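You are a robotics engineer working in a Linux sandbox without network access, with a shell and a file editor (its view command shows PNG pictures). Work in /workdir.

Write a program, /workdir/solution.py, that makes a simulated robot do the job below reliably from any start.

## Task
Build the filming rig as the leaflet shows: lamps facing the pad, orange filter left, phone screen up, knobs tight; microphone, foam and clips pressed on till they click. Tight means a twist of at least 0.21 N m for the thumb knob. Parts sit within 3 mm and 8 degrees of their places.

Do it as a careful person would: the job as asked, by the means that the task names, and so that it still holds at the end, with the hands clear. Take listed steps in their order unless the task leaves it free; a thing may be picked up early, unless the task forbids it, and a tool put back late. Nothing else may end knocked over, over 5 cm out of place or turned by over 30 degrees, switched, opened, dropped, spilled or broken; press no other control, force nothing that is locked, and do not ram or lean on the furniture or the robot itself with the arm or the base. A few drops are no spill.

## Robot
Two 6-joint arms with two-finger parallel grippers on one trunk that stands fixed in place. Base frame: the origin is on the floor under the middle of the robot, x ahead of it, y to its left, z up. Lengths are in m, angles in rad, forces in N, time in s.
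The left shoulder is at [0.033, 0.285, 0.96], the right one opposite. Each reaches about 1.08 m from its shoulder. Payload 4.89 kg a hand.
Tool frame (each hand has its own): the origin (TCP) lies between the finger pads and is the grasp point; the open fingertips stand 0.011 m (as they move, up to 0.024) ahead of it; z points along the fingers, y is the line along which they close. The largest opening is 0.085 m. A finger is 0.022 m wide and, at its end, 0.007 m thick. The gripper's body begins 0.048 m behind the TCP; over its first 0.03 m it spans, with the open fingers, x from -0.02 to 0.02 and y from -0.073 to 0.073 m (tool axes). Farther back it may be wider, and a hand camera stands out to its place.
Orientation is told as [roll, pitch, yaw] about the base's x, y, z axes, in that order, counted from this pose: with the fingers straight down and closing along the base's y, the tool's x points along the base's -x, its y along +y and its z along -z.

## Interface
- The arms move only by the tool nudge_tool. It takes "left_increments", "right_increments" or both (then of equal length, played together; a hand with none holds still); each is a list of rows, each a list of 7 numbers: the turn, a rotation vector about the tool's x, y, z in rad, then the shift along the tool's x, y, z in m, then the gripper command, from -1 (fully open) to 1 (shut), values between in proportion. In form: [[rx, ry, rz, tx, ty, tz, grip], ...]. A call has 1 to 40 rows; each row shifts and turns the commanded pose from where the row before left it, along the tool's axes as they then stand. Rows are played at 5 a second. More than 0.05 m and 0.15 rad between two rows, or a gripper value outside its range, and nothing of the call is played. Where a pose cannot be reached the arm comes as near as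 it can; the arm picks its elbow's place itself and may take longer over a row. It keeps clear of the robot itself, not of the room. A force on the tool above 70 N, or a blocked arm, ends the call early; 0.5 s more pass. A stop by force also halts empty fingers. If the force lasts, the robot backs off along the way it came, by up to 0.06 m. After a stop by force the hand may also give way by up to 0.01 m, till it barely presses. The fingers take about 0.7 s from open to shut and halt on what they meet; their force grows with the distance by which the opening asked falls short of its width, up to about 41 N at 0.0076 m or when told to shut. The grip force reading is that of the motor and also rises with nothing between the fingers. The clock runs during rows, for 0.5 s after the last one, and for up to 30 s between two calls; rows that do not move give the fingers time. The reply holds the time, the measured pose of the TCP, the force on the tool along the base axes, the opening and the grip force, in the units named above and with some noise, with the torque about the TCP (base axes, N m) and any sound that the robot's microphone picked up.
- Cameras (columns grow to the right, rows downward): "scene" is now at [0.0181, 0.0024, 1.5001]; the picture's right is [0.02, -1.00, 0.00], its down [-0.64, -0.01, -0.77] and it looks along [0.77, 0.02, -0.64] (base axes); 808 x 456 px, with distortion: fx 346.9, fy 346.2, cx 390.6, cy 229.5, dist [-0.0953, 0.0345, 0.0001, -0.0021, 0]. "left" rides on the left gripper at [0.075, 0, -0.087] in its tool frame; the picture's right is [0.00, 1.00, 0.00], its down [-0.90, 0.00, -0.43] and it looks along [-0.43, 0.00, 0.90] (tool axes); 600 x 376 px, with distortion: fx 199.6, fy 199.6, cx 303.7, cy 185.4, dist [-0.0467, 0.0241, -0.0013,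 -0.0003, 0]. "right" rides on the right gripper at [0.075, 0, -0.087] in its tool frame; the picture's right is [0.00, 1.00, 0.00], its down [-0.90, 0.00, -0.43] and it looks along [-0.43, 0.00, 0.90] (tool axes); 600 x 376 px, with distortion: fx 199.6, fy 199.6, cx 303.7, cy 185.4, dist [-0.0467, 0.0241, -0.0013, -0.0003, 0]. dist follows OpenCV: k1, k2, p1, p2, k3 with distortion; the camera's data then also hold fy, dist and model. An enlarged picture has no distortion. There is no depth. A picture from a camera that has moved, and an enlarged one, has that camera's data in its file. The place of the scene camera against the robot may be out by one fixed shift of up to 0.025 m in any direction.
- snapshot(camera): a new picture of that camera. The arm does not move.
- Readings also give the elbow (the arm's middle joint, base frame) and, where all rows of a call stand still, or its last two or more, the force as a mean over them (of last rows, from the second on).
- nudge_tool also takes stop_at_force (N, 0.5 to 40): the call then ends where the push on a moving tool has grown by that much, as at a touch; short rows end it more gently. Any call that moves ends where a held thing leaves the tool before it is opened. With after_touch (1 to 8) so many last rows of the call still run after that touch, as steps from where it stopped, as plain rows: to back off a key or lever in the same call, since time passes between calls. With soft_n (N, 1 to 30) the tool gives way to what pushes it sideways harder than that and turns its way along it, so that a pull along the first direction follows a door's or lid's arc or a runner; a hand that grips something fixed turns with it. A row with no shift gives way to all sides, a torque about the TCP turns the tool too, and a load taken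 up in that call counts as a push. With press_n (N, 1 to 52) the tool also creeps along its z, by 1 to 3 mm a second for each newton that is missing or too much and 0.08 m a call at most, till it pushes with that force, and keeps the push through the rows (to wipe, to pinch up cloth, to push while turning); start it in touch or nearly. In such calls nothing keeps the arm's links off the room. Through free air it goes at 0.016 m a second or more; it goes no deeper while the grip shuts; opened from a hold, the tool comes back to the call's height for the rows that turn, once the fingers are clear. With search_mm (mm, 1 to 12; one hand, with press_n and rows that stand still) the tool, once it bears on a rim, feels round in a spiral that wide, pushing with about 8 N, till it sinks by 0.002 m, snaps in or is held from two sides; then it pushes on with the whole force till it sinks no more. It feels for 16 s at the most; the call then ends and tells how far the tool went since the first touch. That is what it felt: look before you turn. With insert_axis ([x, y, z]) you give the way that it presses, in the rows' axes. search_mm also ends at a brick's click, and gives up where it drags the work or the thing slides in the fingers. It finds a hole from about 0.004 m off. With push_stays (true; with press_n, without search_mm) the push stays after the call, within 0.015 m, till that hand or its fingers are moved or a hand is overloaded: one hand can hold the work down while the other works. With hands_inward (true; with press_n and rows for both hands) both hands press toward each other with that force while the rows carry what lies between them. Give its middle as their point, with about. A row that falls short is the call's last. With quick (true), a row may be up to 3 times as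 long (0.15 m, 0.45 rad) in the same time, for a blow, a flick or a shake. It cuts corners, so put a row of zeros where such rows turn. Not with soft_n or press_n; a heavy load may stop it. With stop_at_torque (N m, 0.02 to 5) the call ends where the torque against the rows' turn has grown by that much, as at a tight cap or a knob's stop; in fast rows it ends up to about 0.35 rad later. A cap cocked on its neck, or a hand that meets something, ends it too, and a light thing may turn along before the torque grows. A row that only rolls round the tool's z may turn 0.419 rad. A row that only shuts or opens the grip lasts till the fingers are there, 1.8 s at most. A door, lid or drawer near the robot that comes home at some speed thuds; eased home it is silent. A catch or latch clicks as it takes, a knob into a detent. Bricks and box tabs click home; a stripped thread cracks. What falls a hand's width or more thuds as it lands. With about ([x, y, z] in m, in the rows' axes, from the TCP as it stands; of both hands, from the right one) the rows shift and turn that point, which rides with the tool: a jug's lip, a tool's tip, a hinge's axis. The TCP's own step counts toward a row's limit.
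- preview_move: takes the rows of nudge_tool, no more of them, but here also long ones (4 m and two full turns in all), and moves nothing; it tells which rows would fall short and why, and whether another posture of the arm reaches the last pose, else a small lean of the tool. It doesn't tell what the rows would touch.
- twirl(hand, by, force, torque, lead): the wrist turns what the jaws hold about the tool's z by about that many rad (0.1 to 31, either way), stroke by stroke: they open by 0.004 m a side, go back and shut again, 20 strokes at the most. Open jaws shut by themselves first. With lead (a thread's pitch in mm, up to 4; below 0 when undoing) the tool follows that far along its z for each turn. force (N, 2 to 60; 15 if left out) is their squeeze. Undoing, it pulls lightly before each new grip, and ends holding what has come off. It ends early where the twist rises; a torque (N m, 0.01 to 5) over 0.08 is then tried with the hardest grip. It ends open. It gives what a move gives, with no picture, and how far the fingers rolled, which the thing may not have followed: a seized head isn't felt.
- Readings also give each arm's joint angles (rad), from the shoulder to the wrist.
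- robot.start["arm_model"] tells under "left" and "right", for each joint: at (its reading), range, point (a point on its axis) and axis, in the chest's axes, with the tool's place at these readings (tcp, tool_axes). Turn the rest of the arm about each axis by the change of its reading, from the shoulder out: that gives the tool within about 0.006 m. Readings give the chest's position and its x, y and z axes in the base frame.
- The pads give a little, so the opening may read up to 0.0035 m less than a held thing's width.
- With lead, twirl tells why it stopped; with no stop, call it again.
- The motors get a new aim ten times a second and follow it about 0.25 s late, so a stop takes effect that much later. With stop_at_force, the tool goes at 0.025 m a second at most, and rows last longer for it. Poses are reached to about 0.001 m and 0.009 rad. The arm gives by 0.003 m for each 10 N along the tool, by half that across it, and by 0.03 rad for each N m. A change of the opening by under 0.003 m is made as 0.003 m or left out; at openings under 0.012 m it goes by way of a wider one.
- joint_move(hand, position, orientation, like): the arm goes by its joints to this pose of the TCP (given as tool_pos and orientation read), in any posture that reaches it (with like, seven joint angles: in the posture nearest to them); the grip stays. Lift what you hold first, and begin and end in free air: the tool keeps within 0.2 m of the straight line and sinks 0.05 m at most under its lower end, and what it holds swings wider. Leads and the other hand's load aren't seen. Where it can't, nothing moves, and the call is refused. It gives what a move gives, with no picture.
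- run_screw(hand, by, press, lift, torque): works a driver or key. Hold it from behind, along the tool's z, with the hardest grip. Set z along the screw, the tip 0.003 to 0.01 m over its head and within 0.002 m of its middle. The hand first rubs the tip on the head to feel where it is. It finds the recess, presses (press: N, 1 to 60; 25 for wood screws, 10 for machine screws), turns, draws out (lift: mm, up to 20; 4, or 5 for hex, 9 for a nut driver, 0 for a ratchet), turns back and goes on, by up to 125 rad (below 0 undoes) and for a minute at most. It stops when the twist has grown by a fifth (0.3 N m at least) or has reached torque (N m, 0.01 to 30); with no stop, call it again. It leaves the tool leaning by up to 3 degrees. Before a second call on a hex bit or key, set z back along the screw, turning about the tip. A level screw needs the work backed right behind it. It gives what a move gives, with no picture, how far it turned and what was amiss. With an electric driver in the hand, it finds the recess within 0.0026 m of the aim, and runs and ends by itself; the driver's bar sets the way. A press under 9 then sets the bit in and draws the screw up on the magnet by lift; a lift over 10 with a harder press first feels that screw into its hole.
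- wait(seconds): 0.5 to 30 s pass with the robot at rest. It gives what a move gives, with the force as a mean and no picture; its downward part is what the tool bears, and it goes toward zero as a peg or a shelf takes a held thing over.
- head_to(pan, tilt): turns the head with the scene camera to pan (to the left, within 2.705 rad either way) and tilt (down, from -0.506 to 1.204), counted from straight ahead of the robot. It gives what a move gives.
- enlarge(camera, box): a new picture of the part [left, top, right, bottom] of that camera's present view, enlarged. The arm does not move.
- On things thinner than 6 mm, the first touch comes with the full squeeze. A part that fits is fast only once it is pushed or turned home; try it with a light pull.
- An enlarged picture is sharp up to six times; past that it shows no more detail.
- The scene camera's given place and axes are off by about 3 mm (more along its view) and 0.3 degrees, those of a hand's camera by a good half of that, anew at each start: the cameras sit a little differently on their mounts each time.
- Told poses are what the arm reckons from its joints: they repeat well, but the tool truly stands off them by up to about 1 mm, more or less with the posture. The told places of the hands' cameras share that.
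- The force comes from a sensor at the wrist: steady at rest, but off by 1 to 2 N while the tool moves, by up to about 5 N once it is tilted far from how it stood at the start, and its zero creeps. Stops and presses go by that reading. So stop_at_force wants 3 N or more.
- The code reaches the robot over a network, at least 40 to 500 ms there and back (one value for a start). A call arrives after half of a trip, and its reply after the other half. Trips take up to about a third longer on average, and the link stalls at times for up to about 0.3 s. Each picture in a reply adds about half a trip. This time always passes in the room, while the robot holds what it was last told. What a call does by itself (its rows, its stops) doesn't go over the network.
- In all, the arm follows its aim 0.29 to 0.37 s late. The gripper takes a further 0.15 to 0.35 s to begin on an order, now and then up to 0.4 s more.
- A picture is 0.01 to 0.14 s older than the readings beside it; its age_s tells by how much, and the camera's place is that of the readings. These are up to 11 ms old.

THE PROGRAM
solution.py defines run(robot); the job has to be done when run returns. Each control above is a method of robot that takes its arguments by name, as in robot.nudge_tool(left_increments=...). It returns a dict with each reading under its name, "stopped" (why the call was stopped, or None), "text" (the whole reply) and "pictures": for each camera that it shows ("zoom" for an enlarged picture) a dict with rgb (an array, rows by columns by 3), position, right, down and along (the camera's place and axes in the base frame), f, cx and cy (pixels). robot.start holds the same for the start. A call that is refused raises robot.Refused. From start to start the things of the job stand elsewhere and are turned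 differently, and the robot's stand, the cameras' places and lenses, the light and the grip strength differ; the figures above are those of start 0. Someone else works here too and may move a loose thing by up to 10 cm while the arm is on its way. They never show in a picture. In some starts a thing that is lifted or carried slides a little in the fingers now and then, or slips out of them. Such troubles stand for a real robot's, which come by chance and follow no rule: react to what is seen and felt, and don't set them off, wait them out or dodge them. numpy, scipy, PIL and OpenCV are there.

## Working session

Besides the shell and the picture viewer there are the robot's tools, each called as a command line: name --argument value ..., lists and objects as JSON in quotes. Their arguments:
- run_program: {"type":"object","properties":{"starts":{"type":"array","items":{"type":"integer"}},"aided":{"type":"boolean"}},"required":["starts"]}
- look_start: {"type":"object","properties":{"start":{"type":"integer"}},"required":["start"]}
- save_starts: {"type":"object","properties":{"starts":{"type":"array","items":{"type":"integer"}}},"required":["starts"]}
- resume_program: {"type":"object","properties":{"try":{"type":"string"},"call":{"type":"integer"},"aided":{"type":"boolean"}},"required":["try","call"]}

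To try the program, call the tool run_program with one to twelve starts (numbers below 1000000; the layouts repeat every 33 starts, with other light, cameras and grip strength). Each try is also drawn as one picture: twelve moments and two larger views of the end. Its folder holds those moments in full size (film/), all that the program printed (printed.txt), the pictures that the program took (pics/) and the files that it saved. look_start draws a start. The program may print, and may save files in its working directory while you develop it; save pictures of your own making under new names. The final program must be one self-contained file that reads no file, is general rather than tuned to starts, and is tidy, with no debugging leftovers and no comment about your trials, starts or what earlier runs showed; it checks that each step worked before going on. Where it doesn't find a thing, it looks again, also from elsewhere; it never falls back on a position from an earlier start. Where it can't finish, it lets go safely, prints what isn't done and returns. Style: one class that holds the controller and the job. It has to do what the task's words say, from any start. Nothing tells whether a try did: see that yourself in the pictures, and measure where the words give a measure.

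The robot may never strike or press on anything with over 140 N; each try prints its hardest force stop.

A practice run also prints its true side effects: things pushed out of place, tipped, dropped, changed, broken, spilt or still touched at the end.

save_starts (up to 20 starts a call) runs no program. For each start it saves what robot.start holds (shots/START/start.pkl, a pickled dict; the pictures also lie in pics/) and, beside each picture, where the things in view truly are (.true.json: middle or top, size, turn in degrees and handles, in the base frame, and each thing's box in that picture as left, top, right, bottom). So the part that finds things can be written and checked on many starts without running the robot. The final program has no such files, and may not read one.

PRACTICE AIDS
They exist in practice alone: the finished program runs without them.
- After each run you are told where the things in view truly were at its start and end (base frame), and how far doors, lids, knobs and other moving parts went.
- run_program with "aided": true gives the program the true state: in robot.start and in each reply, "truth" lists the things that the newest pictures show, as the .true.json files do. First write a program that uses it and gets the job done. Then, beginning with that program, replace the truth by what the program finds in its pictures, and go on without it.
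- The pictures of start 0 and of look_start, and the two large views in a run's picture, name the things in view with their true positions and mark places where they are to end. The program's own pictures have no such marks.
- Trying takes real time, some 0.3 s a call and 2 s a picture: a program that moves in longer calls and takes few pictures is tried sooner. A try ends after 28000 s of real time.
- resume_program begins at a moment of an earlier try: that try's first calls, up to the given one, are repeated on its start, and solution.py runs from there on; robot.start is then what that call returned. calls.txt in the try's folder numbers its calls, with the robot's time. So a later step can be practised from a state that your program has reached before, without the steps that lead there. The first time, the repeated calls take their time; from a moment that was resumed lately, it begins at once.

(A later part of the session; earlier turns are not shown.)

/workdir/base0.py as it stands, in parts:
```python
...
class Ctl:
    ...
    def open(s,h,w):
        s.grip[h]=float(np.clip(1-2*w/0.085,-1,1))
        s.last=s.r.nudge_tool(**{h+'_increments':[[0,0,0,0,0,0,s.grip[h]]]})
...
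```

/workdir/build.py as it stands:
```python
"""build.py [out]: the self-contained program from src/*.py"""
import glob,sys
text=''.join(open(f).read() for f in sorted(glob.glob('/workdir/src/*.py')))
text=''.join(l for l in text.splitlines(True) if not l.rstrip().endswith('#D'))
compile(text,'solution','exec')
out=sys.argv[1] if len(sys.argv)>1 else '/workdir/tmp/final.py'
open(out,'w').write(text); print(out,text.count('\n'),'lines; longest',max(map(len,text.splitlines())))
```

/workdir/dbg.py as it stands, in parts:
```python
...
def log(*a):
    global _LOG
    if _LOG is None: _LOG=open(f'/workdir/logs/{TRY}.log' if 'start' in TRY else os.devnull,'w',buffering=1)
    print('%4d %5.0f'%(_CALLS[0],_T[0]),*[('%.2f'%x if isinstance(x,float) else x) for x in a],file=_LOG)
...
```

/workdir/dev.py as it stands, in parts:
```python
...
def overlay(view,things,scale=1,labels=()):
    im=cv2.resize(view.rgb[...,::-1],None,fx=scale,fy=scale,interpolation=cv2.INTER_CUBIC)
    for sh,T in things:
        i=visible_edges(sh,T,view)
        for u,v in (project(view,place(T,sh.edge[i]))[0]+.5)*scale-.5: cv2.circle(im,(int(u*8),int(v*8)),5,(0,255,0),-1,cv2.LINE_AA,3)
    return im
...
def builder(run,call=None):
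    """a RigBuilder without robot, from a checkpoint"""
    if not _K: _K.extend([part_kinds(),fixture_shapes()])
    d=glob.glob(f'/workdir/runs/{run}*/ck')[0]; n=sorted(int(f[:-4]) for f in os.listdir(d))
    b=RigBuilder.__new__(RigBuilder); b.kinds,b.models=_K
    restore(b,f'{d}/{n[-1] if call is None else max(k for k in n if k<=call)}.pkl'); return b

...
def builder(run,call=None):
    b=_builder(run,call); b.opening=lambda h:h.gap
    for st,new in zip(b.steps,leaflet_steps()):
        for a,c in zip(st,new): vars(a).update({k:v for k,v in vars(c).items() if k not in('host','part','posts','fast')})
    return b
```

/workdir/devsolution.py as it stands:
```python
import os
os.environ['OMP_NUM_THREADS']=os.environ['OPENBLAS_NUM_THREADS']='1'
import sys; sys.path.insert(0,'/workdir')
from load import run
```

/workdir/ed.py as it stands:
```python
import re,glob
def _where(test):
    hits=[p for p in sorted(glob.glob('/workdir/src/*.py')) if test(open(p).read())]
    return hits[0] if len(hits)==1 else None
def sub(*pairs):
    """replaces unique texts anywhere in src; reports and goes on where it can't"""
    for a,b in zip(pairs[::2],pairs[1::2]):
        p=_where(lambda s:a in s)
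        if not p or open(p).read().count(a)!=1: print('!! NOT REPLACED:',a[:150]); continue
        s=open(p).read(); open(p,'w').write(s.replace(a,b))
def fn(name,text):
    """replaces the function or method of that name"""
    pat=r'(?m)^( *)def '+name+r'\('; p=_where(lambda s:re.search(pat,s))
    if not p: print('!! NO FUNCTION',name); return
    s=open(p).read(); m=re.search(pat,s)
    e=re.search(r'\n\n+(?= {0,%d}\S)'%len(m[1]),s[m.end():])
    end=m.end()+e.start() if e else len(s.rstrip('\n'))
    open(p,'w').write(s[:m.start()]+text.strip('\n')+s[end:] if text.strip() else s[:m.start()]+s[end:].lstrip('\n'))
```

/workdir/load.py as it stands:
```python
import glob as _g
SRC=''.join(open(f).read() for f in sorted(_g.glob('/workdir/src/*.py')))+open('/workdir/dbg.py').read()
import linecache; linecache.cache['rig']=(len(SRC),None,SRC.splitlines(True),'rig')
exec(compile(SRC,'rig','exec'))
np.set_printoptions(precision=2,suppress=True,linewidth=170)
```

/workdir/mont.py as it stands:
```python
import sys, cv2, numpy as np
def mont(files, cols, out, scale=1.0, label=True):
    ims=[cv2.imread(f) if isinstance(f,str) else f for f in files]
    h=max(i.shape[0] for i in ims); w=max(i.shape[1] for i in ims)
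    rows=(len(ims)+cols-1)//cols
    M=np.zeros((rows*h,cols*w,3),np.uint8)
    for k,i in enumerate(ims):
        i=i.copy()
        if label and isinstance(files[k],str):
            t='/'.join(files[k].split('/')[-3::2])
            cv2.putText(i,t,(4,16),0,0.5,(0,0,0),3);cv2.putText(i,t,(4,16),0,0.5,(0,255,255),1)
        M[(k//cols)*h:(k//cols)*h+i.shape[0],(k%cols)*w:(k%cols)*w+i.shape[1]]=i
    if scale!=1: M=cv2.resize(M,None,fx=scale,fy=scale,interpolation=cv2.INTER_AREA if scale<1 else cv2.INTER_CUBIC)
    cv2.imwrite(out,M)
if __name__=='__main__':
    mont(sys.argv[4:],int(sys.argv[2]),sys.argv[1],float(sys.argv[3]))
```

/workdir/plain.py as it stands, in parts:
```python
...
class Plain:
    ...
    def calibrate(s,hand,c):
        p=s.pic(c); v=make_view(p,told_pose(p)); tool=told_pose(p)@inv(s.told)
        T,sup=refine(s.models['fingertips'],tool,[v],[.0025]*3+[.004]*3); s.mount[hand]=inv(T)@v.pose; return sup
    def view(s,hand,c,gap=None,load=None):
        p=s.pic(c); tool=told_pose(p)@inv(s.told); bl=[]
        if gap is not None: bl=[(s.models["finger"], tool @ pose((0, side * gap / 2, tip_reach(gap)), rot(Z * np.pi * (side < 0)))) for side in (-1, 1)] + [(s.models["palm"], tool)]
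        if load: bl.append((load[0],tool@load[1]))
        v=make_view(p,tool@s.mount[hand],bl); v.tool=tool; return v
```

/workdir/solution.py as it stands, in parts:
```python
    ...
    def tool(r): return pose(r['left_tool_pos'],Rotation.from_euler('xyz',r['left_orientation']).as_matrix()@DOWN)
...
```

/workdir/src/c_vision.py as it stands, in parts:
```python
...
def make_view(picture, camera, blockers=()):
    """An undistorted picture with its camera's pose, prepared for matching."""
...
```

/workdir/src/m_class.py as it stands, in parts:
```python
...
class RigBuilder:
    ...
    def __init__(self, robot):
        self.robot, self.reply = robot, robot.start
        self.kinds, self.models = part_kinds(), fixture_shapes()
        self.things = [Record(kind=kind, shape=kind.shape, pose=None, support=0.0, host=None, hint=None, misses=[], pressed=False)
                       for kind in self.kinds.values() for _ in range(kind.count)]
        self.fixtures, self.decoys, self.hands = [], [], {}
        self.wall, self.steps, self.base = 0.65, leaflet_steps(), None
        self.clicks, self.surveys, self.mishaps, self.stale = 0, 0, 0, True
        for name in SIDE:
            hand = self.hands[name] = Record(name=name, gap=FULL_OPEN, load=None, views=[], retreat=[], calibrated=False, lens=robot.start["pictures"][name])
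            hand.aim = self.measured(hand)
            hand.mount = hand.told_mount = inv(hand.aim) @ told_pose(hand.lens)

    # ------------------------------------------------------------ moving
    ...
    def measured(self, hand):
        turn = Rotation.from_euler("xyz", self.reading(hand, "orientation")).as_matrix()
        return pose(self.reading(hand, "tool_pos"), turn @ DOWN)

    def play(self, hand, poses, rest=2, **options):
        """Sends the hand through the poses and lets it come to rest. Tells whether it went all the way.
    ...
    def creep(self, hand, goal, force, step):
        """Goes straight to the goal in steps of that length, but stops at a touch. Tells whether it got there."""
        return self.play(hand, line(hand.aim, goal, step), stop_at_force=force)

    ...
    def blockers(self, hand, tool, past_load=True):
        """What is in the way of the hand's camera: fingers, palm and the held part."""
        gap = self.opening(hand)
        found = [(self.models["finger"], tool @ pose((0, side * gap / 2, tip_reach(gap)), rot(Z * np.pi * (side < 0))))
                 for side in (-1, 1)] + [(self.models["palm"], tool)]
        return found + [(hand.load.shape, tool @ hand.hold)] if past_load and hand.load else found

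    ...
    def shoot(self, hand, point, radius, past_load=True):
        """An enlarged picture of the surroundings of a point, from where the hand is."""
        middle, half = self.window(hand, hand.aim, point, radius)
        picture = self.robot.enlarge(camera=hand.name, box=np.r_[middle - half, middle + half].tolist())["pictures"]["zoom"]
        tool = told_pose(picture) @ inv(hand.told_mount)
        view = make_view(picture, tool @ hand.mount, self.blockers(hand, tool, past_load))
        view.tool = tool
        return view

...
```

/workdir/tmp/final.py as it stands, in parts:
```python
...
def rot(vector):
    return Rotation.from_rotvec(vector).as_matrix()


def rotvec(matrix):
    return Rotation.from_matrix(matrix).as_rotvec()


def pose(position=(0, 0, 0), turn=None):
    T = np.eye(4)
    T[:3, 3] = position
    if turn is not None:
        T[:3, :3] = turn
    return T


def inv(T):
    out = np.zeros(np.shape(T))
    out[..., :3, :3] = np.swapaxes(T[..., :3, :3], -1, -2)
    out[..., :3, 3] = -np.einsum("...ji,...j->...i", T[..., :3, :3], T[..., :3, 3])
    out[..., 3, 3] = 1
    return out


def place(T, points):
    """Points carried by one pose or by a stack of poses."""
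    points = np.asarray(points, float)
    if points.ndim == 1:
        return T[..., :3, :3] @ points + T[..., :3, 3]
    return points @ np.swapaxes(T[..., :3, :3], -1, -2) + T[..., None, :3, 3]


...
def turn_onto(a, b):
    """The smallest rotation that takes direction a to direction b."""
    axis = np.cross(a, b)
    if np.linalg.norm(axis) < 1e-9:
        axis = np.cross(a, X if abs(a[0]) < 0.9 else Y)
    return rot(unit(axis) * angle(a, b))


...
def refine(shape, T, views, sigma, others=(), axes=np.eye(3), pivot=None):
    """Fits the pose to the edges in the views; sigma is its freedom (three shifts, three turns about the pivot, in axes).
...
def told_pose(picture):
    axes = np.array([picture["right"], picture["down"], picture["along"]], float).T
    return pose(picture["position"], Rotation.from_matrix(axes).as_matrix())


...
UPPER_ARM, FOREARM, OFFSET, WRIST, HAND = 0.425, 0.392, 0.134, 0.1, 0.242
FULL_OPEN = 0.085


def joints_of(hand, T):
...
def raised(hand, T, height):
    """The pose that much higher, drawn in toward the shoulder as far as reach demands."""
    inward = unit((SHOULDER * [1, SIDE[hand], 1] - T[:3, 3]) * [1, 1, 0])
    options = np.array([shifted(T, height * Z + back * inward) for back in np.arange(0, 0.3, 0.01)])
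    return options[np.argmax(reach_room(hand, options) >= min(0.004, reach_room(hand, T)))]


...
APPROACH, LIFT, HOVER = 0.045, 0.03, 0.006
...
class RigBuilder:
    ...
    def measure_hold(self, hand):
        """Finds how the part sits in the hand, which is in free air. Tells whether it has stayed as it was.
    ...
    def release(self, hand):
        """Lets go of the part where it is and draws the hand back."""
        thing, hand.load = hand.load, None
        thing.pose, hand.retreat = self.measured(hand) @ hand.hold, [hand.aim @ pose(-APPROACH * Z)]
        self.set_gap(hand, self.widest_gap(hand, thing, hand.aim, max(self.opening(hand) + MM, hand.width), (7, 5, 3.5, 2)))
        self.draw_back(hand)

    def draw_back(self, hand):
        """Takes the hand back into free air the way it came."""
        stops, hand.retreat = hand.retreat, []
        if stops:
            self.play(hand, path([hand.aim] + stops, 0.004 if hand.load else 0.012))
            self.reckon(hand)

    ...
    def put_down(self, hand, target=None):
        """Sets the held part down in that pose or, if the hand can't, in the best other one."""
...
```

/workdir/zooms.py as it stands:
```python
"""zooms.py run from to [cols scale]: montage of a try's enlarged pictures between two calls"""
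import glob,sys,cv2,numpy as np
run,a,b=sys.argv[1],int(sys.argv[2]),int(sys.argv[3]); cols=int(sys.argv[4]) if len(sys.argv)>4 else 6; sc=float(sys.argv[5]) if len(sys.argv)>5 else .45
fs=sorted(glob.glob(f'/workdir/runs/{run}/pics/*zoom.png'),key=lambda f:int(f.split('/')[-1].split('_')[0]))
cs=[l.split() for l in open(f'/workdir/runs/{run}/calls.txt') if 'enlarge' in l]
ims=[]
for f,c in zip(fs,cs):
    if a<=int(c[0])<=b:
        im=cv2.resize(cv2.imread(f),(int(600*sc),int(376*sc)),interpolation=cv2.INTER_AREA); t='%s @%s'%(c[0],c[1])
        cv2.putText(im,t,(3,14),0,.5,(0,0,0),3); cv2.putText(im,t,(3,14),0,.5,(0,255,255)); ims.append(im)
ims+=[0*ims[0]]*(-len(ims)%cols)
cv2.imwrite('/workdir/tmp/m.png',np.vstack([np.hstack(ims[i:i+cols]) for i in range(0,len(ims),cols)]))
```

resume_program --try "032_start145" --call 539 --aided true

```text
start 145: the program crashed; ended at 1454 s after 1 calls; force stops 0; side effects: rig bridge is still touched; picture: runs/034_start145/film.png
truly, at the start (base frame, m): rig base middle [0.787, -0.034, 0.76], turned -156.0 degrees; linen stage pad middle [0.881, 0.272, 0.754], turned -89.0 degrees; shoe lamp middle [0.663, 0.213, 0.772], turned 48.0 degrees; lamp battery middle [0.904, 0.133, 0.767], turned -130.0 degrees; orange lamp filter middle [0.757, 0.258, 0.774], turned -91.0 degrees; rig upright middle [0.911, 0.169, 0.834], turned -91.0 degrees; shoe lamp middle [0.674, -0.215, 0.772], turned -48.0 degrees; lamp battery middle [0.881, -0.307, 0.767], turned -103.0 degrees; blue lamp filter middle [0.747, -0.315, 0.774], turned -94.0 degrees; rig upright middle [0.907, -0.24, 0.834], turned -94.0 degrees; phone bridge middle [0.708, 0.387, 0.754], turned 36.0 degrees; phone middle [0.726, -0.419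, 0.76], turned -4.0 degrees; microphone middle [0.885, -0.429, 0.792], turned -94.0 degrees; foam windshield middle [0.872, -0.473, 0.765], turned 8.0 degrees; thumb knob middle [0.763, 0.198, 0.757], turned -1.0 degrees; phone clip middle [0.831, 0.175, 0.757], turned -1.0 degrees
truly, at the end (base frame, m): rig base middle [0.787, -0.034, 0.76], turned -156.0 degrees; linen stage pad middle [0.784, -0.025, 0.756], turned 24.0 degrees; shoe lamp middle [0.844, 0.046, 0.774], turned -155.0 degrees; lamp battery middle [0.851, 0.049, 0.794], turned -155.0 degrees; orange lamp filter middle [0.834, 0.042, 0.788], turned 25.0 degrees; rig upright middle [0.9, -0.016, 0.836], turned -155.0 degrees; shoe lamp middle [0.69, -0.024, 0.774], turned 25.0 degrees; lamp battery middle [0.684, -0.027, 0.794], turned -156.0 degrees; blue lamp filter middle [0.7, -0.019, 0.788], turned -156.0 degrees; rig upright middle [0.699, -0.107, 0.836], turned 24.0 degrees; phone bridge middle [0.799, -0.06, 0.934], turned 24.0 degrees; phone middle [0.726, -0.419, 0.76], turned -4.0 degrees; microphone middle [0.764, -0.115, 0.794], turned 98.0 degrees; foam windshield middle [0.764, -0.115, 0.837], turned -170.0 degrees; thumb knob middle [0.763, 0.198, 0.757], turned -1.0 degrees; phone clip middle [0.831, 0.175, 0.757], turned -1.0 degrees
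time_s: 1450.9
left_tool_pos: [0.7934, -0.0618, 0.9514]
left_orientation: [0.007, 0.265, -2.714]
left_ft_force: [-0.1, -0.1, -2.1]
left_mean force: [-0.05, -0.23, -2.16]
left_ft_torque: [0.03, -0.05, -0.02]
left_opening: 0.0629
left_grasp_force: 32.5
left_joint angles: [0.485, 0.946, 0.0, 0.73, 1.845, 1.777, -2.246]
left_elbow: [0.362, 0.253, 1.2087]
right_tool_pos: [0.4008, -0.3651, 1.1607]
right_orientation: [0.002, 0.0, -0.004]
right_ft_force: [-0.9, -0.3, 0.4]
right_mean force: [-0.61, -0.38, 0.57]
right_ft_torque: [0.05, -0.14, 0.03]
right_opening: 0.0352
right_grasp_force: 0.0
right_joint angles: [-0.241, -0.412, 0.0, 1.847, 1.435, 1.569, -0.237]
right_elbow: [-0.104, -0.3729, 1.349]
left joints allow a turn about the tool's z of: [0.698, -5.236]
chest position: [-0.0002, -0.0001, 0.9602]
chest axes: [[1.0, 0.0, 0.0], [0.0, 1.0, 0.0], [0.0, 0.0, 1.0]]
head pan, tilt: [0.056, 0.756]
start [array([-0.6,  1. ,  7.4]), array([-0.5,  1.2,  7.4])] [-0.1, -0.1, -2.1] [0.03, -0.05, -0.02] None
[{'name': 'rig upright', 'centre': [0.9, -0.016, 0.836], 'size': [0.02, 0.02, 0.172], 'yaw': -155.0, 'tilt': 0, 'foot_top_z': [0.75, 0.922]}, {'name': 'rig upright', 'centre': [0.699, -0.107, 0.836], 'size': [0.02, 0.02, 0.172], 'yaw': 24.0, 'tilt': 0, 'foot_top_z': [0.75, 0.922]}, {'name': 'phone bridge', 'centre': [0.799, -0.06, 0.934], 'size': [0.249, 0.072, 0.013], 'yaw': 24.0, 'tilt': 1, 'foot_top_z': [0.927, 0.942]}]
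Traceback (most recent call last):
  File "solution.py", line 20, in run
    d=-Z@tool(r)[:3,:3]*.0013
         ~~~~^^^
  File "solution.py", line 14, in tool
    def tool(r): return pose(r['left_tool_pos'],Rotation.from_euler('xyz',r['left_orientation']).as_matrix()@DOWN)
                             ~^^^^^^^^^^^^^^^^^
KeyError: 'left_tool_pos'
```

```bash
cd /workdir && sed -i 's/d=-Z@tool(r)/d=-Z@tool(robot.start)/' solution.py
```

```text
(no output)
```

resume_program --try "032_start145" --call 539 --aided true

```text
start 145: the program ran to its end; ended at 1476 s after 6 calls; force stops 0; side effects: rig bridge is still touched; picture: runs/035_start145/film.png
truly, at the start (base frame, m): rig base middle [0.787, -0.034, 0.76], turned -156.0 degrees; linen stage pad middle [0.881, 0.272, 0.754], turned -89.0 degrees; shoe lamp middle [0.663, 0.213, 0.772], turned 48.0 degrees; lamp battery middle [0.904, 0.133, 0.767], turned -130.0 degrees; orange lamp filter middle [0.757, 0.258, 0.774], turned -91.0 degrees; rig upright middle [0.911, 0.169, 0.834], turned -91.0 degrees; shoe lamp middle [0.674, -0.215, 0.772], turned -48.0 degrees; lamp battery middle [0.881, -0.307, 0.767], turned -103.0 degrees; blue lamp filter middle [0.747, -0.315, 0.774], turned -94.0 degrees; rig upright middle [0.907, -0.24, 0.834], turned -94.0 degrees; phone bridge middle [0.708, 0.387, 0.754], turned 36.0 degrees; phone middle [0.726, -0.419, 0.76], turned -4.0 degrees; microphone middle [0.885, -0.429, 0.792], turned -94.0 degrees; foam windshield middle [0.872, -0.473, 0.765], turned 8.0 degrees; thumb knob middle [0.763, 0.198, 0.757], turned -1.0 degrees; phone clip middle [0.831, 0.175, 0.757], turned -1.0 degrees
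truly, at the end (base frame, m): rig base middle [0.787, -0.034, 0.76], turned -156.0 degrees; linen stage pad middle [0.784, -0.025, 0.756], turned 24.0 degrees; shoe lamp middle [0.844, 0.046, 0.774], turned -155.0 degrees; lamp battery middle [0.851, 0.049, 0.794], turned -155.0 degrees; orange lamp filter middle [0.834, 0.042, 0.788], turned 25.0 degrees; rig upright middle [0.901, -0.017, 0.836], turned -156.0 degrees; shoe lamp middle [0.69, -0.024, 0.774], turned 25.0 degrees; lamp battery middle [0.684, -0.027, 0.794], turned -156.0 degrees; blue lamp filter middle [0.7, -0.019, 0.788], turned -156.0 degrees; rig upright middle [0.7, -0.107, 0.836], turned 24.0 degrees; phone bridge middle [0.801, -0.06, 0.929], turned 24.0 degrees; phone middle [0.726, -0.419, 0.76], turned -4.0 degrees; microphone middle [0.764, -0.115, 0.794], turned 98.0 degrees; foam windshield middle [0.764, -0.115, 0.837], turned -170.0 degrees; thumb knob middle [0.763, 0.198, 0.757], turned -1.0 degrees; phone clip middle [0.831, 0.175, 0.757], turned -1.0 degrees
time_s: 1450.9
left_tool_pos: [0.7934, -0.0618, 0.9514]
left_orientation: [0.007, 0.265, -2.714]
left_ft_force: [-0.1, -0.1, -2.1]
left_mean force: [-0.05, -0.23, -2.16]
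left_ft_torque: [0.03, -0.05, -0.02]
left_opening: 0.0629
left_grasp_force: 32.5
left_joint angles: [0.485, 0.946, 0.0, 0.73, 1.845, 1.777, -2.246]
left_elbow: [0.362, 0.253, 1.2087]
right_tool_pos: [0.4008, -0.3651, 1.1607]
right_orientation: [0.002, 0.0, -0.004]
right_ft_force: [-0.9, -0.3, 0.4]
right_mean force: [-0.61, -0.38, 0.57]
right_ft_torque: [0.05, -0.14, 0.03]
right_opening: 0.0352
right_grasp_force: 0.0
right_joint angles: [-0.241, -0.412, 0.0, 1.847, 1.435, 1.569, -0.237]
right_elbow: [-0.104, -0.3729, 1.349]
left joints allow a turn about the tool's z of: [0.698, -5.236]
chest position: [-0.0002, -0.0001, 0.9602]
chest axes: [[1.0, 0.0, 0.0], [0.0, 1.0, 0.0], [0.0, 0.0, 1.0]]
head pan, tilt: [0.056, 0.756]
start [array([-0.6,  1. ,  7.4]), array([-0.5,  1.2,  7.4])] [-0.1, -0.1, -2.1] [0.03, -0.05, -0.02] None
[{'name': 'rig upright', 'centre': [0.9, -0.016, 0.836], 'size': [0.02, 0.02, 0.172], 'yaw': -155.0, 'tilt': 0, 'foot_top_z': [0.75, 0.922]}, {'name': 'rig upright', 'centre': [0.699, -0.107, 0.836], 'size': [0.02, 0.02, 0.172], 'yaw': 24.0, 'tilt': 0, 'foot_top_z': [0.75, 0.922]}, {'name': 'phone bridge', 'centre': [0.799, -0.06, 0.934], 'size': [0.249, 0.072, 0.013], 'yaw': 24.0, 'tilt': 1, 'foot_top_z': [0.927, 0.942]}]
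creep [array([-0.7,  1.3,  1.5]), array([-0.6,  1.3,  1.5])] [-0.2, -0.1, -0.2] [0.01, -0.02, 0.0] stopped in row 9 (left hand): the force on the tool changed by as much as was asked; the commanded pose now lies on the row's line, as far along as the tool got
search [array([ 2.4, -0.6,  2.1]), array([1.5, 1.8, 1.2])] [-0.5, 0.4, 5.8] [-0.08, 0.07, 0.04] None
time_s: 1474.5
left_tool_pos: [0.7957, -0.0621, 0.9456]
left_orientation: [0.014, 0.269, -2.723]
left_ft_force: [-0.5, 0.4, 5.8]
left_mean force: [-0.13, -0.13, 5.79]
left_ft_torque: [-0.08, 0.07, 0.04]
left_opening: 0.0629
left_grasp_force: 32.4
left_joint angles: [0.482, 0.949, 0.0, 0.742, 1.871, 1.772, -2.26]
left_elbow: [0.3631, 0.254, 1.2079]
right_tool_pos: [0.4005, -0.3651, 1.1608]
right_orientation: [0.002, 0.0, -0.004]
right_ft_force: [-1.0, -0.6, 0.7]
right_mean force: [-0.7, -0.44, 0.
```

```bash
cd /workdir && export OMP_NUM_THREADS=1 PYTHONPATH=.:$PYTHONPATH && ls runs/035_start145/pics; python mont.py tmp/m.png 2 1 $(ls runs/035_start145/pics/*.png | tail -4)
```

```text
596_zoom.json
596_zoom.png
598_zoom.json
598_zoom.png
600_zoom.json
600_zoom.png
601_left.json
601_left.png
```

View /workdir/tmp/m.png

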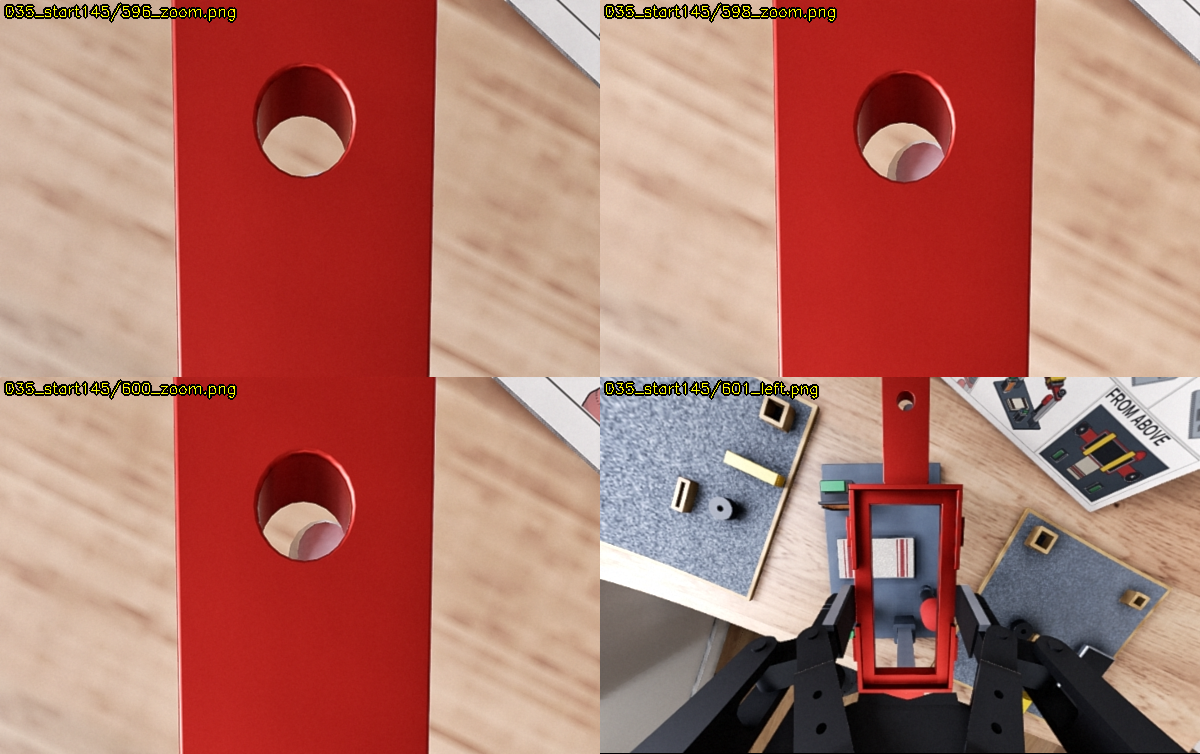

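```bash
cd /workdir && export OMP_NUM_THREADS=1 PYTHONPATH=.:$PYTHONPATH && cp devsolution.py solution.py && cat > tmp/t4.py <<'E'
from plain import *
b=builder('033_start145'); 
P=Plain('032_start145'); print(P.calibrate('left',23))
np.set_printoptions(precision=4)
print('told', 1000*(inv(P.told)@b.hands['left'].told_mount)[:3,3], np.degrees(rotvec((inv(P.told)@b.hands['left'].told_mount)[:3,:3])))
print('mount 033 vs mine', 1000*(b.hands['left'].mount-P.mount['left'])[:3,3], np.degrees(rotvec(b.hands['left'].mount[:3,:3]@P.mount['left'][:3,:3].T)))
print('mount vs told', 1000*(P.mount['left']-P.told)[:3,3], np.degrees(rotvec(P.mount['left'][:3,:3]@P.told[:3,:3].T)))
up,br=P.shapes['upright'],P.shapes['bridge']
B=pose((0.787,-0.034,TABLE),rot(np.radians(-156)*Z)); U={}
for s,cs in ((-1,(518,520)),(1,(522,524))):
    U[s]=refine(up,B@pose((s*.11,.03,.0098)),[P.view('left',c,.035) for c in cs],[.002,.002,.001,.01,.01,.02],pivot=.16*Z)[0]
    print(s,1000*place(U[s],.171*Z))
for t in b.things:
    if t.kind.name=='upright': print('033',1000*place(t.pose,.171*Z))
P.files[1]='runs/035_start145/pics/598_zoom.png'; P.files[2]='runs/035_start145/pics/601_left.png'
v=P.view('left',535,.063); mid=(place(U[1],.171*Z)+place(U[-1],.171*Z))/2
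G=pose(mid+.006*Z,turn_onto(B[:3,0],(U[1]-U[-1])[:3,3]*[1,1,0])@B[:3,:3]); H=inv(v.tool)@refine(br,G,[v],[.002,.002,.002,.02,.02,.02])[0]
w=P.view('left',1)
cv2.imwrite('tmp/m.png',np.vstack([overlay(w,[(up,U[-1]),(br,w.tool@H)],2)]))
E
python tmp/t4.py; grep calibrate logs/033_start145.log
```

```text
0.9057049562782049
told [ 0.9    -0.1762  0.1376] [ 0.      0.0238 -0.0517]
mount 033 vs mine [-0.0064 -0.0547  0.0104] [-0.0075 -0.0006 -0.0284]
mount vs told [-1.0327 -1.2356  0.479 ] [-0.015   0.0185  0.0084]
-1 [899.1672 -15.0585 920.7094]
1 [ 698.7813 -106.1495  920.5613]
033 [ 699.9352 -104.8986  920.6131]
033 [900.8961 -14.6177 921.1857]
   3    17 calibrate right 0.88 [ 0.44 -1.47 -2.47]
  23    69 calibrate left 0.91 [-1.14 -2.19  0.29]
```

View /workdir/tmp/m.png

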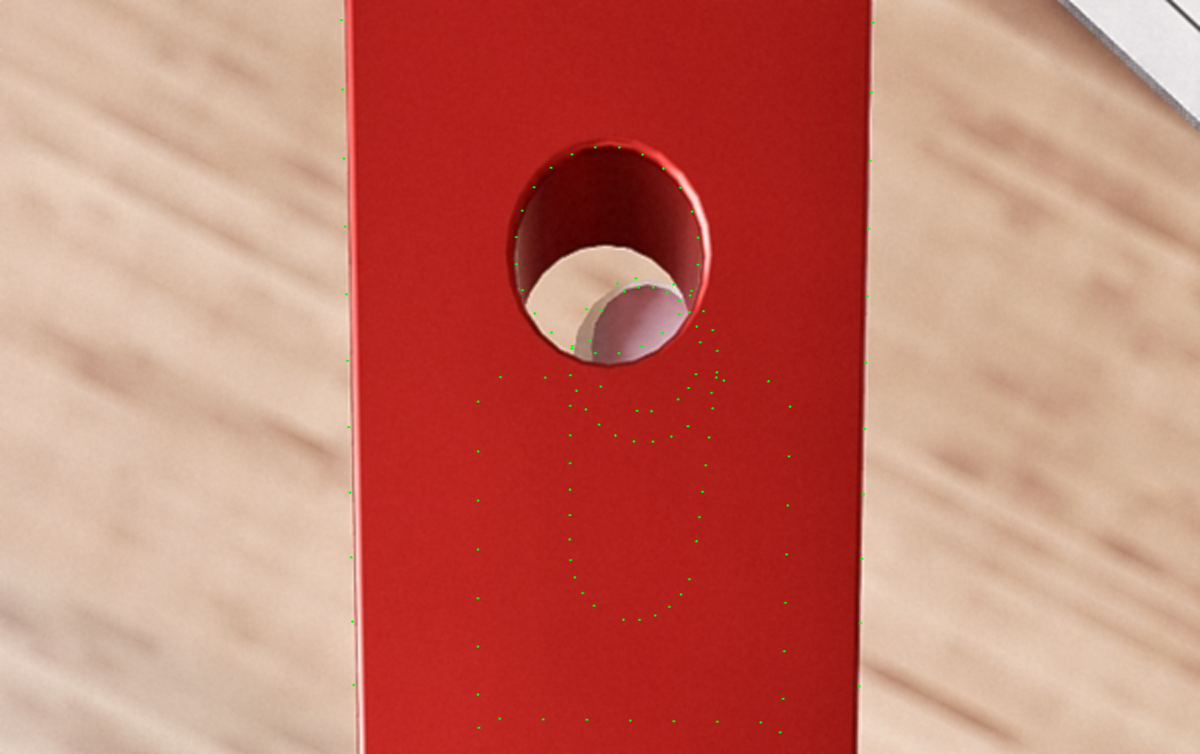

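```bash
cd /workdir && export OMP_NUM_THREADS=1 PYTHONPATH=.:$PYTHONPATH && cat > tmp/t6.py <<'E'
from plain import *
P=Plain('032_start145'); np.set_printoptions(precision=2)
def tool(p,o): return pose(p,Rotation.from_euler('xyz',o).as_matrix()@DOWN)
def rel(T,p): M=inv(T)@told_pose(p); return '%s %s'%(1000*M[:3,3],np.degrees(rotvec(M[:3,:3]@P.told[:3,:3].T)))
print('539',rel(tool([0.7934, -0.0618, 0.9514],[0.007, 0.265, -2.714]),json.load(open('runs/035_start145/pics/596_zoom.json'))))
print('end',rel(tool([0.7957, -0.0621, 0.9456],[0.014, 0.269, -2.723]),json.load(open('runs/035_start145/pics/600_zoom.json'))))
for s in range(33):
    d=pickle.load(open(f'shots/{s}/start.pkl','rb'))
    print(s,*[rel(tool(d[h+'_tool_pos'],d[h+'_orientation']),d['pictures'][h]) for h in SIDE])
for f in sorted(glob.glob('runs/03[013]*/ck')):
    b=builder(f.split('/')[1]); print(f,*['%s %s'%(1000*h.told_mount[:3,3],np.degrees(rotvec(h.told_mount[:3,:3]@P.told[:3,:3].T))) for h in b.hands.values()])
E
python tmp/t6.py
```

```text
539 [ 75.03  -0.92 -86.68] [ 0.08 -0.02 -0.05]
end [ 75.01  -1.05 -86.71] [ 0.02 -0.11  0.03]
0 [ 75.03   0.73 -86.55] [ 0.02  0.05 -0.11] [ 75.9   1.  -87.1] [ 0.02  0.02 -0.03]
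1 [ 74.8   0.4 -86.8] [-0.03 -0.06 -0.03] [ 75.    1.  -87.4] [-0.09 -0.09 -0.02]
2 [ 75.68   0.5  -86.85] [-0.07 -0.04 -0.07] [ 75.8   -0.35 -87.3 ] [-0.06 -0.01 -0.05]
3 [ 74.47  -0.55 -86.65] [-0.05 -0.15 -0.14] [ 74.3    0.75 -87.1 ] [-0.06 -0.06 -0.02]
4 [ 76.1    0.45 -86.4 ] [-0.04 -0.01 -0.2 ] [ 76.2   0.3 -87.4] [-0.08 -0.01 -0.13]
5 [ 75.7    0.27 -86.8 ] [-0.01 -0.01  0.02] [ 76.    -0.73 -87.1 ] [ 0.   -0.04 -0.04]
6 [ 74.5   -0.55 -86.8 ] [ 0.04 -0.04 -0.06] [ 74.3   -0.15 -87.2 ] [ 0.01 -0.06 -0.05]
7 [ 74.5   0.8 -86.9] [-0.02 -0.04  0.12] [ 75.2   0.9 -87.1] [ 0.07 -0.12  0.11]
8 [ 73.93  -0.07 -86.75] [-0.07 -0.16 -0.03] [ 74.     0.45 -87.3 ] [ 0.01 -0.16 -0.04]
9 [ 74.63  -0.75 -86.65] [ 0.01  0.03 -0.05] [ 74.02  -0.57 -87.25] [ 0.09 -0.03 -0.03]
10 [ 75.4    0.96 -86.5 ] [-0.   -0.07 -0.09] [ 75.9   0.3 -87.3] [-0.05 -0.08 -0.09]
11 [ 74.93  -0.7  -86.65] [0.   0.01 0.  ] [ 74.53  -0.5  -87.35] [ 0.06 -0.01  0.01]
12 [ 75.2   0.6 -86.9] [ 0.02 -0.02  0.05] [ 75.4   0.7 -87.2] [-0.   -0.08 -0.01]
13 [ 75.13   0.99 -86.85] [-0.05 -0.09  0.1 ] [ 75.93   0.81 -86.95] [-0.02 -0.11  0.14]
14 [ 75.5   0.2 -87. ] [ 0.1  -0.04  0.03] [ 76.   -0.2 -87.2] [ 0.03 -0.01  0.05]
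15 [ 75.1   -0.55 -86.8 ] [ 0.    0.01 -0.01] [ 74.6  -0.6 -87.2] [-0.08 -0.06 -0.03]
16 [ 75.3   0.5 -86.8] [ 0.01 -0.07  0.08] [ 75.8    0.45 -87.1 ] [ 0.04 -0.11  0.05]
17 [ 75.6   -0.35 -86.5 ] [-0.01 -0.03  0.01] [ 75.4  -1.1 -87. ] [ 0.   -0.   -0.02]
18 [ 74.1   0.1 -86.8] [ 0.05 -0.07  0.06] [ 75.2   0.8 -86.7] [ 0.09 -0.08  0.01]
19 [ 74.53  -0.8  -86.75] [ 0.01  0.05 -0.04] [ 74.4   -0.75 -87.3 ] [-0.   -0.02 -0.09]
20 [ 75.73   0.6  -86.85] [0.05 0.03 0.01] [ 75.9   -0.15 -87.3 ] [ 0.05 -0.05 -0.06]
21 [ 75.7  -0.3 -86.8] [-0.02 -0.04  0.07] [ 75.6  -0.7 -87.3] [-0.   -0.02  0.07]
22 [ 75.8  -0.1 -86.7] [-0.01 -0.1   0.03] [ 75.82  -0.7  -87.18] [-0.08 -0.13  0.1 ]
23 [ 74.4   0.1 -86.9] [-0.   -0.06 -0.05] [ 74.7    0.95 -87.2 ] [-0.05 -0.11 -0.09]
24 [ 74.2    0.35 -86.7 ] [-0.   -0.08 -0.14] [ 74.7    1.22 -87.3 ] [ 0.05 -0.08 -0.05]
25 [ 75.9    0.35 -86.7 ] [ 0.01 -0.03  0.17] [ 75.93  -0.56 -87.15] [-0.01 -0.05  0.15]
26 [ 75.8   -0.75 -86.8 ] [ 0.09 -0.15  0.06] [ 75.1  -0.9 -87.3] [ 0.08 -0.1   0.12]
27 [ 75.5    0.03 -86.9 ] [-0.1  -0.08  0.03] [ 76.    0.1 -87.1] [-0.04 -0.02  0.02]
28 [ 75.59   1.   -86.82] [ 0.02 -0.13  0.17] [ 76.2    0.74 -87.1 ] [-0.01 -0.13  0.11]
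29 [ 74.73   0.82 -86.75] [ 0.01 -0.02  0.04] [ 75.53   0.65 -87.15] [-0.01 -0.01 -0.04]
30 [ 74.7   -0.45 -86.8 ] [-0.04 -0.02 -0.08] [ 74.1   -0.17 -87.1 ] [-0.13 -0.01  0.02]
31 [ 75.13  -0.6  -86.45] [-0.02 -0.01  0.07] [ 74.18  -0.95 -87.35] [-0.08 -0.03  0.15]
32 [ 74.63  -0.17 -86.95] [ 0.02 -0.04 -0.05] [ 74.4   0.  -87.2] [-0.02 -0.04 -0.02]
runs/030_start123/ck [ 75.8    0.25 -87.  ] [ 0.04 -0.11 -0.06] [ 76.2   -0.18 -87.1 ] [ 0.07 -0.06 -0.04]
runs/030_start125/ck [ 75.33  -0.92 -86.75] [-0.04 -0.04 -0.07] [ 75.3   -1.05 -87.5 ] [-0.01 -0.03 -0.04]
runs/030_start130/ck [ 75.   -0.9 -86.8] [-0.03 -0.01 -0.02] [ 74.47  -0.5  -87.25] [-0.01 -0.05 -0.02]
runs/030_start131/ck [ 75.9    0.45 -86.5 ] [-0.02 -0.02 -0.07] [ 75.9   -0.83 -87.  ] [-0.04 -0.   -0.1 ]
runs/030_start132/ck [ 74.77  -0.8  -86.45] [ 0.02 -0.08 -0.01] [ 74.2   -0.55 -87.2 ] [-0.01 -0.03 -0.07]
runs/030_start135/ck [ 75.63  -0.2  -86.85] [0.02 0.08 0.02] [ 75.83  -0.55 -87.15] [0.03 0.08 0.08]
runs/030_start139/ck [ 75.27   0.9  -86.85] [ 0.   -0.16  0.11] [ 75.8    0.55 -86.7 ] [-0.   -0.18  0.02]
runs/030_start143/ck [ 74.9   -1.05 -86.7 ] [ 0.06  0.01 -0.04] [ 74.4   -0.95 -87.1 ] [ 0.07  0.03 -0.03]
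runs/031_start133/ck [ 74.83   0.7  -86.75] [-0.06  0.01  0.09] [ 75.3    0.63 -87.  ] [-0.09 -0.02  0.13]
runs/031_start134/ck [ 75.2   -0.45 -86.6 ] [-0.   -0.    0.02] [ 74.9   -0.85 -87.2 ] [-0.03 -0.04  0.03]
runs/031_start137/ck [ 75.5   0.2 -86.8] [-0.02  0.1  -0.03] [ 75.7   -0.45 -87.3 ] [-0.02  0.06 -0.1 ]
runs/031_start138/ck [ 74.3    0.45 -87.  ] [ 0.03 -0.04 -0.03] [ 74.67   1.2  -86.95] [ 0.04 -0.07  0.04]
runs/031_start140/ck [ 75.6   0.1 -86.8] [-0.08 -0.01  0.05] [ 76.    -0.25 -87.1 ] [-0.06 -0.01 -0.01]
runs/031_start141/ck [ 75.53   0.15 -86.95] [-0.01  0.05 -0.06] [ 75.9  -0.3 -87.2] [0.02 0.01 0.  ]
runs/031_start142/ck [ 75.9    0.35 -86.8 ] [ 0.01 -0.01 -0.14] [ 76.3    0.15 -87.  ] [-0.03  0.01 -0.15]
runs/031_start144/ck [ 75.3    0.25 -87.  ] [ 0.01  0.05 -0.11] [ 75.63   0.83 -87.05] [ 0.05  0.02 -0.03]
runs/033_start145/ck [ 75.1   0.9 -86.8] [ 0.    0.   -0.06] [ 75.8    1.05 -87.  ] [-0.04  0.01  0.01]
runs/033_start149/ck [ 75.8  -0.3 -86.7] [-0.05 -0.07 -0.  ] [ 75.7   -0.55 -87.2 ] [-0.05 -0.13 -0.07]
runs/033_start150/ck [ 75.93  -0.2  -86.75] [ 0.02  0.08 -0.01] [ 75.7   -1.25 -87.2 ] [-0.03 -0.01 -0.07]
runs/033_start151/ck [ 74.29   0.   -86.83] [ 0.12 -0.01  0.06] [ 74.5   0.7 -87.2] [ 0.03 -0.03  0.07]
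runs/033_start152/ck [ 74.6  -0.2 -87. ] [ 0.04 -0.07 -0.06] [ 74.    0.  -87.3] [ 0.02 -0.1  -0.07]
runs/033_start153/ck [ 75.9   0.4 -86.8] [ 0.1  -0.12 -0.01] [ 76.2   0.2 -87.2] [ 0.09 -0.16  0.01]
runs/033_start154/ck [ 75.6   -0.05 -86.8 ] [ 0.04 -0.09 -0.03] [ 75.36  -0.96 -87.27] [ 0.02 -0.02 -0.05]
runs/033_start155/ck [ 74.4   0.4 -86.8] [-0.02 -0.02  0.1 ] [ 74.8   1.  -87.1] [-0.03 -0.01  0.13]
```

```bash
cd /workdir && export OMP_NUM_THREADS=1 PYTHONPATH=.:$PYTHONPATH && cat > tmp/t6.py <<'E'
from plain import *
np.set_printoptions(precision=4)
def tool(p,o): return pose(p,Rotation.from_euler('xyz',o).as_matrix()@DOWN)
M=[]
for s in range(33):
    d=pickle.load(open(f'shots/{s}/start.pkl','rb'))
    M+=[inv(tool(d[h+'_tool_pos'],d[h+'_orientation']))@told_pose(d['pictures'][h]) for h in SIDE]
M=np.array(M); print(M.mean(0), np.degrees(np.arctan2(-M[:,0,2],M[:,2,2])).mean())
print(rot(-np.radians(25.5)*Y)@rot(np.pi/2*Z))
print({k:v for k,v in d['pictures']['left'].items() if k!='rgb'})
E
python tmp/t6.py; grep -n "told_\|\.tool\b\|play(.*, [01])" src/*.py
```

```text
[[-0.0001 -0.9026 -0.4304  0.0752]
 [ 1.     -0.0001  0.0001  0.0001]
 [-0.0001 -0.4304  0.9026 -0.087 ]
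 [ 0.      0.      0.      1.    ]] 25.49450478137165
[[ 0.     -0.9026 -0.4305]
 [ 1.      0.      0.    ]
 [ 0.     -0.4305  0.9026]]
{'position': array([0.4644, 0.156 , 1.133 ]), 'right': array([ 0.0002,  1.    , -0.0003]), 'down': array([ 0.9018, -0.0001,  0.4321]), 'along': array([ 0.432 , -0.0003, -0.9018]), 'f': 199.6, 'cx': 303.7, 'cy': 185.4, 'fy': 199.6, 'dist': array([-0.0467,  0.0241, -0.0013, -0.0003,  0.    ]), 'model': 'radial', 'age_s': 0.021}
src/c_vision.py:200:def told_pose(picture):
src/m_class.py:33:            hand.mount = hand.told_mount = inv(hand.aim) @ told_pose(hand.lens)
src/m_class.py:102:        self.play(hand, [], 1)
src/m_class.py:224:        tool = told_pose(picture) @ inv(hand.told_mount)
src/m_class.py:226:        view.tool = tool
src/m_class.py:233:        T, support = refine(self.models["fingertips"], view.tool, [view], [0.0025] * 3 + [0.004] * 3)
src/o_act.py:386:            self.play(hand, poses[int(done):0:-1], 0)
```

```bash
cd /workdir && export OMP_NUM_THREADS=1 PYTHONPATH=.:$PYTHONPATH && cat > tmp/e.py <<'E'
from ed import *
sub('''            hand = self.hands[name] = Record(name=name, gap=FULL_OPEN, load=None, views=[], retreat=[], calibrated=False, lens=robot.start["pictures"][name])
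            hand.aim = self.measured(hand)
            hand.mount = hand.told_mount = inv(hand.aim) @ told_pose(hand.lens)
''','''            hand = self.hands[name] = Record(name=name, gap=FULL_OPEN, load=None, views=[], retreat=[],
                                             lens=robot.start["pictures"][name], mount=CAMERA, calibrated=False)
            hand.aim = self.measured(hand)
''',
'''        tool = told_pose(picture) @ inv(hand.told_mount)
        view = make_view(picture, tool @ hand.mount, self.blockers(hand, tool, past_load))
        view.tool = tool
        return view
''','''        tool = self.measured(hand)
        view = make_view(picture, tool @ hand.mount, self.blockers(hand, tool, past_load)); view.tool = tool; log("  told", 1000 * (told_pose(picture) - tool @ CAMERA)[:3, 3], np.degrees(rotvec(told_pose(picture)[:3, :3] @ (tool @ CAMERA)[:3, :3].T))); return view  #D
        return make_view(picture, tool @ hand.mount, self.blockers(hand, tool, past_load))
''',
'''"""An enlarged picture of the surroundings of a point, from where the hand is."""''',
'''"""An enlarged picture of the surroundings of a point, placed by the same readings that the hand is steered by."""''',
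'''refine(self.models["fingertips"], view.tool, [view]''','''refine(self.models["fingertips"], self.measured(hand), [view]''',
'''FULL_OPEN = 0.085
''','''FULL_OPEN = 0.085
CAMERA = pose((0.075, 0, -0.087), rot(np.radians(-25.5) * Y) @ rot(np.pi / 2 * Z))
''',
'''            self.play(hand, poses[int(done):0:-1], 0)''','''            self.play(hand, poses[int(done):0:-1], 1)''',
'''                return
            self.draw_back(hand)
        self.put_down(hand)
''','''                return
            self.draw_back(hand)
            if not self.measure_hold(hand):
                self.creep(hand, raised(hand.name, hand.aim, LIFT), 15, 0.004)
        self.put_down(hand)
''')
s=open('src/c_vision.py').read(); i=s.index('\n\n\ndef told_pose'); told=s[i:]; open('src/c_vision.py','w').write(s[:i]+'\n')
open('dbg.py','a').write(told)
E
python tmp/e.py; tail -5 src/c_vision.py; tail -5 dbg.py; python build.py
cmp solution.py devsolution.py; W=170 ./lg.sh 033_start153 36 56
```

```text
    """Marks the pixels that these solids account for."""
    for points in solids:
        pixels, depth = project(view, place(T, points))
        if np.sum(depth > 0.02) > 2:
            cv2.fillConvexPoly(view.free, cv2.convexHull(pixels[depth > 0.02].round().astype(np.int32)), 0)


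def told_pose(picture):
    axes = np.array([picture["right"], picture["down"], picture["along"]], float).T
    return pose(picture["position"], Rotation.from_matrix(axes).as_matrix())
/workdir/tmp/final.py 2175 lines; longest 157
   0     0 ==== checkpoint base real 27 cpu 10 MB 187
  39    94 base 0.92 d [-0.6  0.3  0.2] r [-0.  -0.   0.1] at [764. -43. 760.] up [ 0. -0.  1.] low 740.3
  39    94   recheck orange filter 0.76 0.37 d [ 1.1  0.6 -0.1] r [-0.5 -0.  -0.3]
  39    94   recheck blue filter 0.77 0.42 d [ 1.4 -0.6  0.3] r [ 0.4 -0.  -0.1]
  39    94   recheck upright 0.95 0.64 d [ 0.9 -0.8  0.1] r [-0.  -0.1 -0.6]
  39    94   recheck upright 0.73 0.39 d [-0.   1.8  0. ] r [0.4 0.2 0.5]
  39    94   recheck microphone 0.91 0.52 d [ 0.8 -0.6  0.1] r [ 0.1  0.2 -0.1]
  39    94   shares [0.89] [0.89]
  39    94 stock bridge at [797. 362. 764.] up [ 0. -0.  1.] low 758.2 
  39    94   shares [0.83] [0.83]
  39    94 stock phone at [ 731. -435.  760.] up [-0.  0.  1.] low 755.8 
  39    94   shares [0.77] [0.77]
  39    94 stock pad at [895. 246. 760.] up [ 0. -0.  1.] low 753.3 
  39    94   shares [0.81 0.41] [0.81 0.41]
  39    94 stock orange filter at [757. 248. 774.] up [-0. -0.  1.] low 748.0 d [0. 0. 0.] r [0. 0. 0.]
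  39    94   shares [0.88 0.44] [0.88 0.44]
  39    94 stock blue filter at [ 742. -329.  774.] up [ 0. -0.  1.] low 748.0 d [0. 0. 0.] r [0. 0. 0.]
  39    94   shares [0.84] [0.84]
  39    94 stock upright at [909. 158. 834.] up [ 0. -0.  1.] low 748.0 d [0. 0. 0.] r [0. 0. 0.]
  39    94   shares [0.94] [0.94]
  39    94 stock clip at [652. 297. 757.] up [0. 0. 1.] low 748.0 
  39    94   shares [0.89] [0.89]
  39    94 stock clip at [ 798. -303.  757.] up [-0. -0.  1.] low 748.1 
  39    94   shares [1.09] [1.09]
  39    94 stock foam at [ 828. -455.  765.] up [-0. -0.  1.] low 748.0 
  39    94   shares [0.68] [0.68]
  39    94 stock battery at [ 763. -167.  745.] up [ 1.  0. -0.] low 740.1 
  39    94   shares [0.5  0.53] [0.5  0.53]
  39    94 stock battery at [838. 156. 767.] up [ 0. -0.  1.] low 748.0 
  39    94   shares [0.67] [0.67]
  39    94 stock lamp at [ 645. -236.  772.] up [ 0. -0.  1.] low 748.0 
  39    94   shares [0.56] [0.56]
  39    94 stock lamp at [617. 131. 764.] up [0. 0. 1.] low 739.8 
  39    94   shares [0.54] [0.54]
  39    94 stock knob at [ 718. -277.  757.] up [ 0. -0.  1.] low 748.1 
  39    94   shares [0.53] [0.53]
  39    94 stock knob at [693. 163. 757.] up [ 0. -0.  1.] low 747.9 
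  44   142 inspect pad support 0.86 of [0.66 0.74 0.74 0.74 0.74 0.86] [0.47 0.57 0.57 0.57 0.57 0.58] d [-0.4 -2.2 -6.1] r [ 19.5 178.9  -1.2] at [894. 244. 754.] up [-0
  44   142 PLAN pad inf left False tilt [45.06 66.25] w 58.20
  47   163 pick pad left gap 78.2 support 0.73 d [0.4 1.9 0.1] r [ 0.1 -0.1  0.1]
  52   173 hold [0.94 0.9  0.89 0.79 0.82 0.91 0.88] d [-0.8  0.  -0.3] r [-0.1 -0.5  0.2] open 58.5 1 
  53   180 TROUBLE the arm was held up on its way
  53   180 ==== checkpoint pad real 280 cpu 68 MB 363
```

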